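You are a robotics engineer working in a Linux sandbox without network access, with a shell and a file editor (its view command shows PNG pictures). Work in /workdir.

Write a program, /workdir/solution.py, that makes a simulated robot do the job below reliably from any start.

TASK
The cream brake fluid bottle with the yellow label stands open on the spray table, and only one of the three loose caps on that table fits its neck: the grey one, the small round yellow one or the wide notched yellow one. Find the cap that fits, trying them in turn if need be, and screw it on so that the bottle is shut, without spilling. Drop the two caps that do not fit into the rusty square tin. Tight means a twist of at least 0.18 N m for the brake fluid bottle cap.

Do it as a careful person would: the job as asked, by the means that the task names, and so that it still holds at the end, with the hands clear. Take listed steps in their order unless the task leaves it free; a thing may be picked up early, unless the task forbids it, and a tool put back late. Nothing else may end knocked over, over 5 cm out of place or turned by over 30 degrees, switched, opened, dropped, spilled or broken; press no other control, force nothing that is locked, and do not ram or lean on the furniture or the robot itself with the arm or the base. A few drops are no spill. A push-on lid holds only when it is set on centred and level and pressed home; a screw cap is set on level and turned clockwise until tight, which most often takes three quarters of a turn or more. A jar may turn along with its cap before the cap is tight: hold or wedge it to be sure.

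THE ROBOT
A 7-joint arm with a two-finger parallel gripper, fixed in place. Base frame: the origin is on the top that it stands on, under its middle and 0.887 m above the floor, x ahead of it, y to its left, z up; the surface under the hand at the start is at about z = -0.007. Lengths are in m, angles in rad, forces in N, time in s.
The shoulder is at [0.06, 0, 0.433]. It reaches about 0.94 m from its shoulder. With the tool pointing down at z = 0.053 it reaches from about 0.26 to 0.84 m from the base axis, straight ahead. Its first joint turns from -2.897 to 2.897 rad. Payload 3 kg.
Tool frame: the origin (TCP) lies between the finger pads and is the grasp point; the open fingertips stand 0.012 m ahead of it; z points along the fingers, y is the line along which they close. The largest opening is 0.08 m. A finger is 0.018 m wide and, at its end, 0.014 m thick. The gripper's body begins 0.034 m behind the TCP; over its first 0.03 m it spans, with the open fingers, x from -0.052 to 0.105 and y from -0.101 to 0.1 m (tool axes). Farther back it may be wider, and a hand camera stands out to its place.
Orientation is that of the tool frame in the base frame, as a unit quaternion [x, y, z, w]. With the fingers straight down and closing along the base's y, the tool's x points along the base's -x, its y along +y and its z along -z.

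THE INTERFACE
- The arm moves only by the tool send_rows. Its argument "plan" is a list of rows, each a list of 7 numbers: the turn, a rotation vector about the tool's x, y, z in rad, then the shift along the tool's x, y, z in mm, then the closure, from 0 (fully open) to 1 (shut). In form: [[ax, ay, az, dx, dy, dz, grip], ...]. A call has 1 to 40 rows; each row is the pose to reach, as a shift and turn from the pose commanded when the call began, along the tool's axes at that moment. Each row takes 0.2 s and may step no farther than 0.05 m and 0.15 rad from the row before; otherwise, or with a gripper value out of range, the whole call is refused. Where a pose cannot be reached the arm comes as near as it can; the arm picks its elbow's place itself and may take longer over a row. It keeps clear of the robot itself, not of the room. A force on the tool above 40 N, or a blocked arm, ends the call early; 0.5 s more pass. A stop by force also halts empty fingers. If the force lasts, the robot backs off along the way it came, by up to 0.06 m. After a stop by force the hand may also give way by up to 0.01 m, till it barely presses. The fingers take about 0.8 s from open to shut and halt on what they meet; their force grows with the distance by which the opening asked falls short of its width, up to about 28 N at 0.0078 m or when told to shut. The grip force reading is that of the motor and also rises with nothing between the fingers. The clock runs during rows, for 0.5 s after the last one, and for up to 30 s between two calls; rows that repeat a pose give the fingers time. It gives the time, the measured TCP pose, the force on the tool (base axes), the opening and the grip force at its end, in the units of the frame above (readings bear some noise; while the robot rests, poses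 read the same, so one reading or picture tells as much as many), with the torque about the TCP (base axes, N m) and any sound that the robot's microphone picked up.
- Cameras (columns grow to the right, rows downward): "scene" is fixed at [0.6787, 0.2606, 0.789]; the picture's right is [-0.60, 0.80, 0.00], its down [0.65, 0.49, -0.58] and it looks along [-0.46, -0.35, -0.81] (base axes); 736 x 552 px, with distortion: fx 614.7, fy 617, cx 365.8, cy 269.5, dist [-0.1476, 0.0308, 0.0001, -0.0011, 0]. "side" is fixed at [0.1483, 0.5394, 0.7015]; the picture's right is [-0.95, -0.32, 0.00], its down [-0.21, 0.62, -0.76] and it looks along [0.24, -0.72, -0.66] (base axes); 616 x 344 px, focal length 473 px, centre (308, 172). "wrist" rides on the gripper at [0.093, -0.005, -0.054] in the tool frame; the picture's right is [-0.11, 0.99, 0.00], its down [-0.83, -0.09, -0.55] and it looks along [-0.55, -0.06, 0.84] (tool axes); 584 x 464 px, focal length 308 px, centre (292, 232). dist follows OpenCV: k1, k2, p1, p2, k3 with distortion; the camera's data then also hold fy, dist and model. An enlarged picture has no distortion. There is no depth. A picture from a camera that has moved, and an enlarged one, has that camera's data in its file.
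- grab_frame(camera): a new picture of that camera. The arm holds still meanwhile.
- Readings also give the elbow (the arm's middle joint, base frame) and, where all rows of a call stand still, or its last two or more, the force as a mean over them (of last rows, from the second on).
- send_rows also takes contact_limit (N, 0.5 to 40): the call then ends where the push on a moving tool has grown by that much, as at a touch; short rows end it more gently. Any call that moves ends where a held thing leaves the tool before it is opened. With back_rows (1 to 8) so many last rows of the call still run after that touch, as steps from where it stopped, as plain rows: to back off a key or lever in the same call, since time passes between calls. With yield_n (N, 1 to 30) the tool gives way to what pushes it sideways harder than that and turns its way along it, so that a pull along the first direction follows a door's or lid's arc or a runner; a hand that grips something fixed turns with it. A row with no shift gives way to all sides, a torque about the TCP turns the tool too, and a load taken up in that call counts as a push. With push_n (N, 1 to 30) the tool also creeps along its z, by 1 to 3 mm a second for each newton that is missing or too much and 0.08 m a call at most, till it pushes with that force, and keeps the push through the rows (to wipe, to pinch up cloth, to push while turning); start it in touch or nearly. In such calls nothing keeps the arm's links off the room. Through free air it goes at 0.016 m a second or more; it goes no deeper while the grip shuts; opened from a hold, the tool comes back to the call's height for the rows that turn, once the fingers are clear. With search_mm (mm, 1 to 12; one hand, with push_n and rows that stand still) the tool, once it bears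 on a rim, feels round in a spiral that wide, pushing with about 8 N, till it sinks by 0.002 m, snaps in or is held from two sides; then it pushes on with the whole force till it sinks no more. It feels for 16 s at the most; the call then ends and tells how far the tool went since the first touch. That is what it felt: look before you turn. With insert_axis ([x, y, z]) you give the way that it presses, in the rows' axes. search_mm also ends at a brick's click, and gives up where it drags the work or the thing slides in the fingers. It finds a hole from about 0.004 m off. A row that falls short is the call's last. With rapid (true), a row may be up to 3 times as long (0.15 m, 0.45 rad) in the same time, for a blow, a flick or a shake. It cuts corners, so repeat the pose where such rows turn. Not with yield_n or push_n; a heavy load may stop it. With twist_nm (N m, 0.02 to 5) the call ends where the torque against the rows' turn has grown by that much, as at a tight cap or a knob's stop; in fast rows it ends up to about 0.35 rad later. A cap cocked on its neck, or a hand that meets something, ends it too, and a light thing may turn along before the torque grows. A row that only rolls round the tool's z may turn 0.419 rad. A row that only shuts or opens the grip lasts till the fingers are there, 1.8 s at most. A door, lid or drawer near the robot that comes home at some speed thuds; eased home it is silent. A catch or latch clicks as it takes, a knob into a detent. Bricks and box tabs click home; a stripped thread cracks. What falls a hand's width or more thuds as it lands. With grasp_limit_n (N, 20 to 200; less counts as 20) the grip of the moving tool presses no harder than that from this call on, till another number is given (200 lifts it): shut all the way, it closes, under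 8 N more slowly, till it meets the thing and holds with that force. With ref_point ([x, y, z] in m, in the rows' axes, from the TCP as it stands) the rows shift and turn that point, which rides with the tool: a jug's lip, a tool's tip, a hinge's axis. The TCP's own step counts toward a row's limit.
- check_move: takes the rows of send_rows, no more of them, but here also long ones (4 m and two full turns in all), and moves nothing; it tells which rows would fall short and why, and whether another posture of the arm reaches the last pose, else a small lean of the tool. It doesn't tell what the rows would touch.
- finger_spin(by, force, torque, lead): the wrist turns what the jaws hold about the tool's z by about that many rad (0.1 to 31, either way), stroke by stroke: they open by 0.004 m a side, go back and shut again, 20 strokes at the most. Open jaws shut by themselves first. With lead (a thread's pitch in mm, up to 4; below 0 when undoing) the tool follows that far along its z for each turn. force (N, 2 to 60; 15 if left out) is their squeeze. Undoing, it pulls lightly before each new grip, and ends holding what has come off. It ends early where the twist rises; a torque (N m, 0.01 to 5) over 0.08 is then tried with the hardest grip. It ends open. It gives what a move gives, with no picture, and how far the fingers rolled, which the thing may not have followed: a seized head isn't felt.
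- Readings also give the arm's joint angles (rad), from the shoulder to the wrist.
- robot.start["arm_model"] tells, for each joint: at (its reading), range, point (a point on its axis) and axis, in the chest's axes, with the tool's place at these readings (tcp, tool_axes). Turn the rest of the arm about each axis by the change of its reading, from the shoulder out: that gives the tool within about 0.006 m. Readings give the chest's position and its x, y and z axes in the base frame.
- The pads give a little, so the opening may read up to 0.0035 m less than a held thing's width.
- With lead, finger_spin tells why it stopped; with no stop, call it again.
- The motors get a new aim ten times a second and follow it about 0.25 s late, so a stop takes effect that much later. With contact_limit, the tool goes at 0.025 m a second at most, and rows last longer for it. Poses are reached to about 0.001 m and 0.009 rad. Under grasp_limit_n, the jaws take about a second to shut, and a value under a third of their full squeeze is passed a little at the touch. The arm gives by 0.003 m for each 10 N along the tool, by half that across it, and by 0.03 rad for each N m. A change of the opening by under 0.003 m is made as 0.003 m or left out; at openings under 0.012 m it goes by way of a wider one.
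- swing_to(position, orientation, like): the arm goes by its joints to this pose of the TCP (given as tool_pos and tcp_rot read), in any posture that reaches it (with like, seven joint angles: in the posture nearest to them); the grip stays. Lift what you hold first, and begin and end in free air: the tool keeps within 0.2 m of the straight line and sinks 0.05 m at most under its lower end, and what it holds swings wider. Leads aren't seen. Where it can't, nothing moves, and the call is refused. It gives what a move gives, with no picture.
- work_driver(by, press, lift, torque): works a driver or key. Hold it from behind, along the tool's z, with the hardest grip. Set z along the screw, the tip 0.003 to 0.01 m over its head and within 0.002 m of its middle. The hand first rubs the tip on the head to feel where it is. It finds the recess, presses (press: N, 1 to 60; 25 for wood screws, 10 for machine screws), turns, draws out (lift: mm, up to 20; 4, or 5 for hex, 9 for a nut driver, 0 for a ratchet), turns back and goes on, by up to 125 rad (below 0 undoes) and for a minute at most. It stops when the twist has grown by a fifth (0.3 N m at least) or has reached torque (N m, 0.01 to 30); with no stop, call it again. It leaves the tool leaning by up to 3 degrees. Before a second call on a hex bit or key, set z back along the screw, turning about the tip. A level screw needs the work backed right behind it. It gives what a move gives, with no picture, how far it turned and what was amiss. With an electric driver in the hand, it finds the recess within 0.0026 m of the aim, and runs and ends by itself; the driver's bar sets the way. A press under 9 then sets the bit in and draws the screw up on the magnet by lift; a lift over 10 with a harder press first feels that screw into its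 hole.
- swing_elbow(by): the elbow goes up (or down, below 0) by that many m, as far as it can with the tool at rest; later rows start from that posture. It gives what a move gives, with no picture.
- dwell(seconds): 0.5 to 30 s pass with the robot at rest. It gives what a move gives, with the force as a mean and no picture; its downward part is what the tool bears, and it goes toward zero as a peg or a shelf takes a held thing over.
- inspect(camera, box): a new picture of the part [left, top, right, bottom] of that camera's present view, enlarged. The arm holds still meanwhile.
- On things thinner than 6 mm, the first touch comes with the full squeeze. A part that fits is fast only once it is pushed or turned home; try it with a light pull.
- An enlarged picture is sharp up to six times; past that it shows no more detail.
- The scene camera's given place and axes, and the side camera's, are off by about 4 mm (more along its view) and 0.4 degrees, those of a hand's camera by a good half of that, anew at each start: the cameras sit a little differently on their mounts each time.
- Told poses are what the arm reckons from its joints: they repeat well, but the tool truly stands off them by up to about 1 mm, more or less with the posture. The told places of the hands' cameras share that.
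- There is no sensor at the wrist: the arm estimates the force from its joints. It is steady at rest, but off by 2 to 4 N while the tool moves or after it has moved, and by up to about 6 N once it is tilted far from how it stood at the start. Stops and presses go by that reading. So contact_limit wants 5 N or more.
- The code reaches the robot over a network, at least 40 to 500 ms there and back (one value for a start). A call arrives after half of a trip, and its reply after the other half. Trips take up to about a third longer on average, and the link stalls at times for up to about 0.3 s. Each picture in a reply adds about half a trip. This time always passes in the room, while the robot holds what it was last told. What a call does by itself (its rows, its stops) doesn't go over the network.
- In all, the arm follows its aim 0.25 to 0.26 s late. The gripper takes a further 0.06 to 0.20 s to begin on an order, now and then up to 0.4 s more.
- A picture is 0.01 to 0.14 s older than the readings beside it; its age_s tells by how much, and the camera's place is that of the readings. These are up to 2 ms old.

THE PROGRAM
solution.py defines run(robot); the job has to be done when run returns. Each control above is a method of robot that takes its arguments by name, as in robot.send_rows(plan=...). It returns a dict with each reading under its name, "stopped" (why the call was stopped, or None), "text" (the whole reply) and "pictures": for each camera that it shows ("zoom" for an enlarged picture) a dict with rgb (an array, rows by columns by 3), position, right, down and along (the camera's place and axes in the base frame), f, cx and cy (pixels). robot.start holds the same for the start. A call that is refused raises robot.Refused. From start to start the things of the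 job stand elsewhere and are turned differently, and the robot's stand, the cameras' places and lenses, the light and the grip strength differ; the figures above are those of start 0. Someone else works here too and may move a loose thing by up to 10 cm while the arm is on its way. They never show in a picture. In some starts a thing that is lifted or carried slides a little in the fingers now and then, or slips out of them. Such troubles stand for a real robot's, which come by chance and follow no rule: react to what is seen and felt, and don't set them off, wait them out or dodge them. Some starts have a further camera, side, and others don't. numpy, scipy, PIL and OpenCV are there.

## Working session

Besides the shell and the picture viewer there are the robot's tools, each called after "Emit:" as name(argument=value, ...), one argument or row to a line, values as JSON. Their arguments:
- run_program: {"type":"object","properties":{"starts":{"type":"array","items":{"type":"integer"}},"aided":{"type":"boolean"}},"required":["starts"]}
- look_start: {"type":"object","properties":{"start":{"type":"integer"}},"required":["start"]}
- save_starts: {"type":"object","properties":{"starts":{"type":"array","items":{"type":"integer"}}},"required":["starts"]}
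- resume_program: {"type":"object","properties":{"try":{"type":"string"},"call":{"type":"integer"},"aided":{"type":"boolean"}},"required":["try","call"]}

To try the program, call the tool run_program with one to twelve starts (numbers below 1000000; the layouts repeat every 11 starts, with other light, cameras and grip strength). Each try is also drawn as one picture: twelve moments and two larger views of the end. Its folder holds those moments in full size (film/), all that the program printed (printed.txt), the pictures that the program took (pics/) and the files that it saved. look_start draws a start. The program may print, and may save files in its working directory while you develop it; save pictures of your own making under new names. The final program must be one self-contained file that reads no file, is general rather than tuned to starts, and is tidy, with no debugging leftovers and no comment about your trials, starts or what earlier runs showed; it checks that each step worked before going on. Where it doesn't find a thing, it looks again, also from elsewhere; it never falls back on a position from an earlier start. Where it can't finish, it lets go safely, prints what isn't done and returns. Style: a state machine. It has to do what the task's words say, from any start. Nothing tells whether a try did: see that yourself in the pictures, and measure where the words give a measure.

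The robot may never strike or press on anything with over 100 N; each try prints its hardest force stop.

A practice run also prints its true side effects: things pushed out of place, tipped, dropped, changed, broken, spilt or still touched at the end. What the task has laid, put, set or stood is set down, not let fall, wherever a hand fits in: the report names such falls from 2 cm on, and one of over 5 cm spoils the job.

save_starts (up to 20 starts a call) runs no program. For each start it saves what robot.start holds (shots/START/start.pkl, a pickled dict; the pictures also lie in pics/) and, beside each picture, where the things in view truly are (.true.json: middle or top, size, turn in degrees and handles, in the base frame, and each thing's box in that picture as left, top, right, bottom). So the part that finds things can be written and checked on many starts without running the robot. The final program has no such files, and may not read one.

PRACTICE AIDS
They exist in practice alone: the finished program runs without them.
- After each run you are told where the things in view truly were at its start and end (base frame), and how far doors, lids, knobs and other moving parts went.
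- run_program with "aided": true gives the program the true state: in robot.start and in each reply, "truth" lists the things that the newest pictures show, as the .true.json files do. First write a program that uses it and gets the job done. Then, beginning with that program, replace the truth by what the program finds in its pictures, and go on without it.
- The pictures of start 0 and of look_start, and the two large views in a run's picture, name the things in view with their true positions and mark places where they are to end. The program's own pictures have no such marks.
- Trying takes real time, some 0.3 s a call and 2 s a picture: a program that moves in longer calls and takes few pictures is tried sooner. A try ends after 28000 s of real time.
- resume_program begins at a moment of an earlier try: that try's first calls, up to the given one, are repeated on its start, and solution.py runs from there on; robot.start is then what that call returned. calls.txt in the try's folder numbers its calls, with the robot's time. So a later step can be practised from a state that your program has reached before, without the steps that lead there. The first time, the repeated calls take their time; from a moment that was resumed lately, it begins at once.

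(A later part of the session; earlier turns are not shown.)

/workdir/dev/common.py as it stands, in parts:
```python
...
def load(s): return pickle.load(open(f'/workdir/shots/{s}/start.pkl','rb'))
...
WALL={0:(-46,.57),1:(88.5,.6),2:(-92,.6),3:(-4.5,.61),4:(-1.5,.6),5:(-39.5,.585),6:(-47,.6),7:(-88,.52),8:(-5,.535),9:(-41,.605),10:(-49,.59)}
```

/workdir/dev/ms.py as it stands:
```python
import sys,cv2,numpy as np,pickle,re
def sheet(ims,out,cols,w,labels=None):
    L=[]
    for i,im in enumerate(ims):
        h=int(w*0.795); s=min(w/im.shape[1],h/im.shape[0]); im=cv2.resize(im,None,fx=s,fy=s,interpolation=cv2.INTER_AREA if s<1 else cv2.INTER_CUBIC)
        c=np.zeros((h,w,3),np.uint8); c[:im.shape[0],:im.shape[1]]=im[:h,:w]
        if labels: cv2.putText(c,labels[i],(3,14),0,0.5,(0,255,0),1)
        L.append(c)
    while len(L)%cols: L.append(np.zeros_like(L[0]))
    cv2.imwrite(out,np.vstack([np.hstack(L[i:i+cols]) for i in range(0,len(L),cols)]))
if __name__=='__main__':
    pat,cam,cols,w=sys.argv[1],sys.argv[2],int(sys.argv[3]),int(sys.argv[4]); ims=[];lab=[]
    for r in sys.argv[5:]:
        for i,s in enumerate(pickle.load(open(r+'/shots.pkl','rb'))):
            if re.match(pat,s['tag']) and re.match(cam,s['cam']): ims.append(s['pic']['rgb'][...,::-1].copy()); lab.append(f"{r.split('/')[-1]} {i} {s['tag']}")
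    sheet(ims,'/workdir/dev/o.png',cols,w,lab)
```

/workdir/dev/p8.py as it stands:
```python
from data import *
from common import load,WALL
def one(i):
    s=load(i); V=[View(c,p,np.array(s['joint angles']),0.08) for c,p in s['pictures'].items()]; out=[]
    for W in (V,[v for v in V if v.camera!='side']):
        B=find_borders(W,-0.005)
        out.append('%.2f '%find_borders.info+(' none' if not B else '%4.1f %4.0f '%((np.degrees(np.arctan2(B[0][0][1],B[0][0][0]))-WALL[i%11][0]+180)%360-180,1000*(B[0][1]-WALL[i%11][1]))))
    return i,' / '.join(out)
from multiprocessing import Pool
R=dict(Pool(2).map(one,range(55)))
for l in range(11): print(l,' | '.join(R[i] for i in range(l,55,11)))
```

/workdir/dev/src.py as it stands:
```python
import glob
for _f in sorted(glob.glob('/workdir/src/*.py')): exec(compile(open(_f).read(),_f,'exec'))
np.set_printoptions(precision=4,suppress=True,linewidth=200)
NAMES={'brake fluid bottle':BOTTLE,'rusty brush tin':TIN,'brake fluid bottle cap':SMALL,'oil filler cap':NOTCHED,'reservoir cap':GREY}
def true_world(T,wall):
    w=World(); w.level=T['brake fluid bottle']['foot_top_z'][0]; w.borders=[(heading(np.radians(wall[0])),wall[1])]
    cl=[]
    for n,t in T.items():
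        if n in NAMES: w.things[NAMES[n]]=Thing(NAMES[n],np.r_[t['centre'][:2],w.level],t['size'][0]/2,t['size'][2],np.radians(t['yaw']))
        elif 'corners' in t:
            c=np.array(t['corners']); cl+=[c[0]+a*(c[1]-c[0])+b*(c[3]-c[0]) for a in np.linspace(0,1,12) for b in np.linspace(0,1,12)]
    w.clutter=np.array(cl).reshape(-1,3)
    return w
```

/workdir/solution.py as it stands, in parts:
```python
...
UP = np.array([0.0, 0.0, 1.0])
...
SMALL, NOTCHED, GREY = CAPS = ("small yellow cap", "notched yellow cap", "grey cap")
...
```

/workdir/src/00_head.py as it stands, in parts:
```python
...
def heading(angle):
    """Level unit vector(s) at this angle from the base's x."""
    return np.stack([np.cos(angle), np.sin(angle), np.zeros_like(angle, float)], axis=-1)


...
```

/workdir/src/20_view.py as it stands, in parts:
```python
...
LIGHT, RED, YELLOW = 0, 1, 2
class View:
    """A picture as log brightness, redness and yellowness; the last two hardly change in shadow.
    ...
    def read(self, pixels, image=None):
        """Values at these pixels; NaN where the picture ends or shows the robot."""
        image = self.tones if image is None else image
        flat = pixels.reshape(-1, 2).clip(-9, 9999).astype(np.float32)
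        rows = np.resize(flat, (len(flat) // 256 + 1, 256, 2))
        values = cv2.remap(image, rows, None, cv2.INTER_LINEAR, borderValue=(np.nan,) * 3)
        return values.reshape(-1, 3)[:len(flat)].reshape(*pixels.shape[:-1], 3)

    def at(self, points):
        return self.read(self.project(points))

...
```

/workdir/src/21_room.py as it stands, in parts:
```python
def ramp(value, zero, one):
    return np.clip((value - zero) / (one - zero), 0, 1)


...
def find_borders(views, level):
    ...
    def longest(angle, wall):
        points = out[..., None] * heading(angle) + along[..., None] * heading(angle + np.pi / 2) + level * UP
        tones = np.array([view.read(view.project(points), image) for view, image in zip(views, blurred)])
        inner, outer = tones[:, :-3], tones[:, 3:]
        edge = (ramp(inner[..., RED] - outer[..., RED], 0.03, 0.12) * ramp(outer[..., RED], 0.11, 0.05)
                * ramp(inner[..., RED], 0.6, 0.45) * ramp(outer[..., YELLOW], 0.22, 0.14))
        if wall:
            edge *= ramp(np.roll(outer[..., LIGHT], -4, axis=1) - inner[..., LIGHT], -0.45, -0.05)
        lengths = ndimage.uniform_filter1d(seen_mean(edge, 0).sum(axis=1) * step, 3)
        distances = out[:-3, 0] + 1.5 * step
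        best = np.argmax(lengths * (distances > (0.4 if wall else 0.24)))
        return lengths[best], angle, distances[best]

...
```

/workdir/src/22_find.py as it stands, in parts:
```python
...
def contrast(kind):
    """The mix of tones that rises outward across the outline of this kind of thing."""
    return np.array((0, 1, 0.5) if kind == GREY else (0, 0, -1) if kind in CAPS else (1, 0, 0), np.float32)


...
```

View /workdir/dev/o.png

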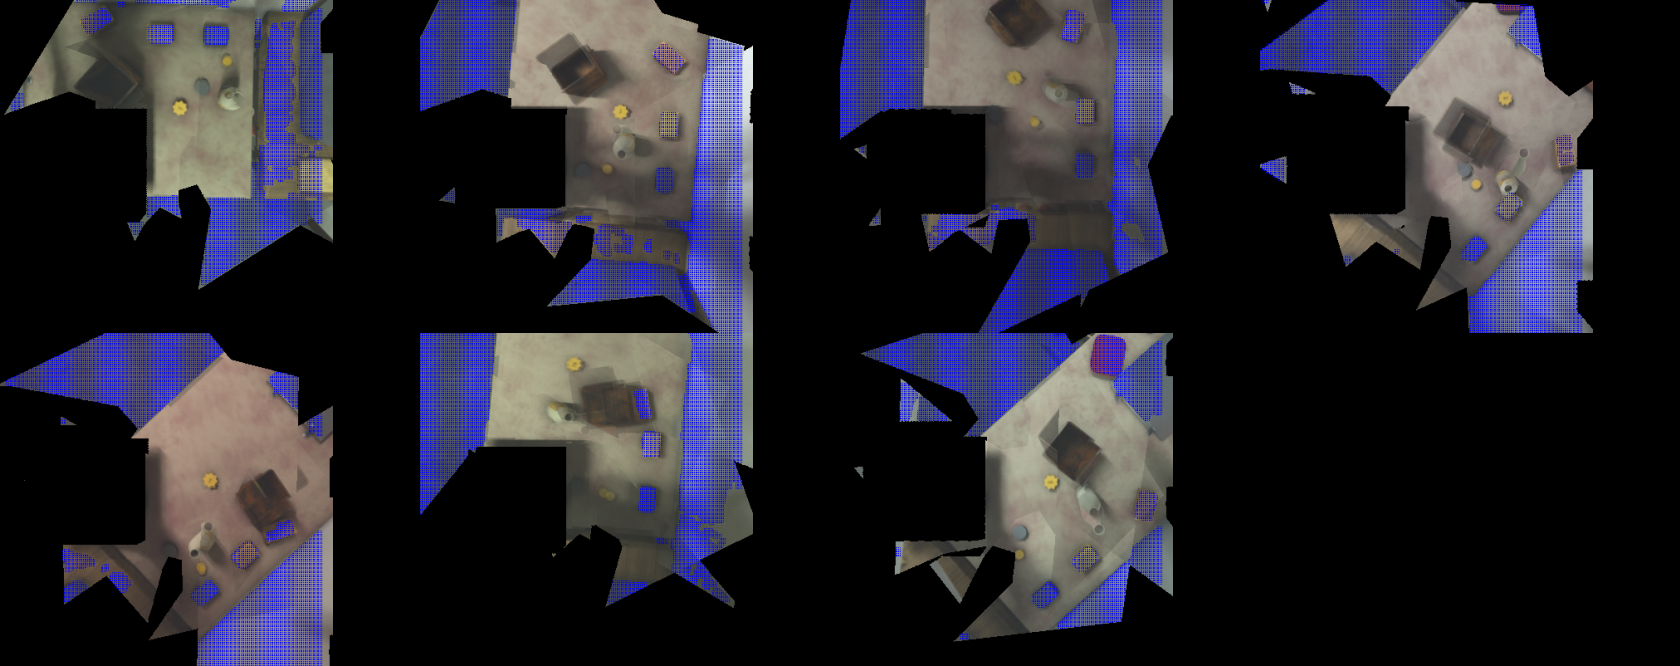

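```bash
cd /workdir/dev && cat > p10.py <<'E'
from data import *
from common import load,WALL
import warnings; warnings.simplefilter('ignore')
np.set_printoptions(precision=2)
for i in (1,12,23,45,50,21):
    s=load(i); a,d=WALL[i%11]; a=np.radians(a)
    for c,p in s['pictures'].items():
        v=View(c,p,np.array(s['joint angles']),0.08)
        P=(d+np.array([-.04,-.02,-.01,0.01,.02,.04,.08]))[:,None,None]*heading(a)+np.arange(-0.3 if i%11!=1 else -0.5,0.5,0.01)[None,:,None]*heading(a+np.pi/2)-0.005*UP
        t=v.at(P); n=np.isfinite(t[3,:,0]).sum()
        if n>5: print(i,c,n,*np.nanmedian(t,1).T)
E
python3 p10.py
```

```text
1 scene 79 [4.5  4.38 4.27 4.48 4.61 4.86 4.86] [ 0.11  0.09  0.09 -0.    0.    0.   -0.  ] [0.16 0.16 0.15 0.05 0.05 0.05 0.04]
1 wrist 36 [4.55 4.52 4.43 4.65 4.77 4.84 4.8 ] [0.12 0.11 0.1  0.   0.   0.   0.  ] [0.12 0.12 0.11 0.01 0.01 0.   0.  ]
1 side 96 [4.38 4.32 4.27 4.36 4.41 4.57 4.69] [ 0.11  0.1   0.08 -0.   -0.01 -0.   -0.  ] [0.17 0.16 0.14 0.06 0.05 0.06 0.06]
12 scene 83 [4.18 4.06 3.92 4.44 4.55 4.69 4.72] [0.12 0.1  0.1  0.02 0.03 0.03 0.03] [0.17 0.16 0.16 0.03 0.04 0.05 0.04]
12 wrist 13 [4.41 4.33 4.24 4.62 4.78 4.86  nan] [0.17 0.13 0.12 0.04 0.05 0.06  nan] [0.13 0.13 0.13 0.03 0.04 0.04  nan]
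12 side 65 [4.15 4.06 4.1  4.56 4.62 4.75 4.78] [0.15 0.12 0.1  0.03 0.03 0.04 0.04] [0.18 0.16 0.15 0.04 0.05 0.05 0.05]
23 scene 64 [4.24 4.17 4.1  4.29 4.4  4.54 4.64] [ 0.12  0.1   0.09 -0.02 -0.02 -0.02 -0.02] [0.18 0.17 0.16 0.04 0.04 0.04 0.05]
23 wrist 6 [4.22 4.17 4.14 4.34 4.47 4.48  nan] [0.22 0.19 0.18 0.01 0.02 0.02  nan] [0.14 0.13 0.14 0.03 0.04 0.06  nan]
23 side 86 [4.17 4.05 3.95 4.45 4.54 4.66 4.69] [ 0.12  0.11  0.1  -0.01 -0.01 -0.01 -0.01] [0.13 0.12 0.1  0.01 0.01 0.01 0.01]
45 scene 79 [4.22 4.25 4.22 4.12 4.19 4.36 4.51] [ 0.11  0.1   0.1   0.01 -0.03 -0.02 -0.02] [0.15 0.16 0.15 0.07 0.03 0.04 0.04]
45 side 66 [4.38 4.39 4.31 4.6  4.7  4.73 4.71] [ 0.12  0.1   0.09 -0.02 -0.01 -0.01 -0.01] [0.17 0.18 0.16 0.05 0.05 0.05 0.05]
50 scene 63 [4.46 4.33 4.25 3.92 3.89 3.83 3.95] [0.12 0.1  0.09 0.09 0.09 0.09 0.08] [0.12 0.25 0.26 0.27 0.27 0.26 0.2 ]
50 wrist 22 [4.02 3.94 3.93 4.07 4.17 4.21 4.22] [ 0.12  0.12  0.11 -0.01 -0.01 -0.   -0.  ] [0.14 0.12 0.11 0.02 0.03 0.04 0.04]
50 side 62 [4.05 4.05 4.11 4.21 4.25 4.4  4.4 ] [ 0.12  0.09  0.08 -0.02 -0.02 -0.01 -0.01] [0.16 0.15 0.14 0.06 0.07 0.08 0.08]
21 scene 58 [4.41 4.29 4.23 4.23 4.33 4.47 4.56] [ 0.12  0.12  0.11 -0.01 -0.02 -0.01 -0.01] [0.18 0.17 0.17 0.08 0.07 0.08 0.08]
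21 wrist 18 [4.42 4.32 4.3  4.18 4.25 4.43 4.54] [ 0.15  0.15  0.12  0.   -0.01 -0.    0.  ] [0.14 0.12 0.12 0.01 0.   0.02 0.01]
21 side 43 [4.48 4.46 4.41 4.09 4.49 4.66 4.66] [ 0.13  0.11  0.1   0.02 -0.01 -0.   -0.  ] [0.15 0.14 0.15 0.07 0.03 0.04 0.04]
```

```bash
cd /workdir && python3 - <<'E'
s=open('src/21_room.py').read()
s=s.replace("ramp(inner[..., RED] - outer[..., RED], 0.03, 0.12) * ramp(outer[..., RED], 0.11, 0.05)\n                * ramp(inner[..., RED], 0.6, 0.45) *","ramp((inner - outer) @ contrast(GREY), 0.04, 0.12) * ramp(outer[..., RED], 0.11, 0.06)\n                * ramp(inner[..., YELLOW], 0.45, 0.25) *")
open('src/21_room.py','w').write(s)
E
cd dev; OMP_NUM_THREADS=1 python3 p8.py
```

```text
0 0.86 -0.5    5  / 0.80 -0.5    5  | 0.86  0.5    5  / 0.75  0.5    5  | 0.61 -0.5    5  / 0.61 -0.5    5  | 0.86  0.0    5  / 0.65  0.0    5  | 0.81  0.5    5  / 0.81  0.5    5 
1 0.46  0.5   -5  / 0.50  0.5   -5  | 0.33 91.0  185  / 0.32 -90.5   95  | 1.09  0.0   -5  / 0.40 -89.0  105  | 0.63  0.5   -5  / 0.66  0.5   -5  | 0.82 -1.0    5  / 0.42 -90.0   95 
2 0.61 -1.0   -5  / 0.61 -1.0   -5  | 0.71 -1.0   -5  / 0.60 -1.0   -5  | 0.51  0.0    5  / 0.51  0.0    5  | 0.59 -2.0   -5  / 0.59 -2.0   -5  | 0.69  0.5    5  / 0.71  0.5    5 
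3 0.87 -1.0   -5  / 0.82 -1.0   -5  | 0.65 -0.5  -15  / 0.65 -0.5  -15  | 0.87 -0.5   -5  / 0.81 -0.5   -5  | 0.93 -0.0   -5  / 0.92 -0.0   -5  | 0.86 -0.5   -5  / 0.72 -0.5   -5 
4 0.82  1.0    5  / 0.86 -0.5   -5  | 1.06  0.5    5  / 0.95  1.0    5  | 1.09  0.0   -5  / 1.02  0.0   -5  | 1.06  0.5    5  / 0.95  0.5    5  | 0.65  0.0   -5  / 0.63  1.0    5 
5 0.78 -1.5  -10  / 0.81  0.5    0  | 0.66  0.5   10  / 0.87  0.5   10  | 0.78 -1.5  -10  / 0.74 -1.5  -10  | 0.87 -0.5    0  / 0.78 -0.5    0  | 0.81  1.0   10  / 0.57  0.5   10 
6 0.72 -0.5   -5  / 0.76 -0.5   -5  | 0.76 -0.5   -5  / 0.76 -0.5   -5  | 0.80 -0.5  -15  / 0.80 -0.5   -5  | 0.78 -0.0   -5  / 0.63 -0.5   -5  | 0.37 -16.0  -55  / 0.37 -16.0  -55 
7 0.84 -1.0    5  / 0.62 -1.0    5  | 0.64  0.0    5  / 0.35 -1.0   -5  | 0.65  1.0   15  / 0.68  0.5   15  | 0.80 -0.5    5  / 0.33 -1.0   -5  | 1.02 -0.5    5  / 0.43 -1.5   -5 
8 0.56  0.0    0  / 0.45 -5.5   20  | 1.03  0.0    0  / 0.86  0.0    0  | 0.63  0.0    0  / 0.85  0.0    0  | 0.85  0.0    0  / 0.89  0.5    0  | 0.86  0.0    0  / 0.94  0.0    0 
9 0.96  0.0    0  / 0.96  0.0    0  | 0.85  0.0    0  / 0.83  0.0    0  | 1.11  0.0    0  / 0.84  0.0    0  | 0.97  1.0   10  / 0.81  0.0   10  | 0.95  0.5    0  / 0.74  0.5    0 
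10 0.83  0.5    5  / 0.43  0.5    5  | 0.72  1.0   15  / 0.24 -0.0    5  | 0.83 -0.0    5  / 0.81  1.0   15  | 0.85  1.0   15  / 0.88  1.0   15  | 0.80  0.5   15  / 0.76  0.5   15 
```

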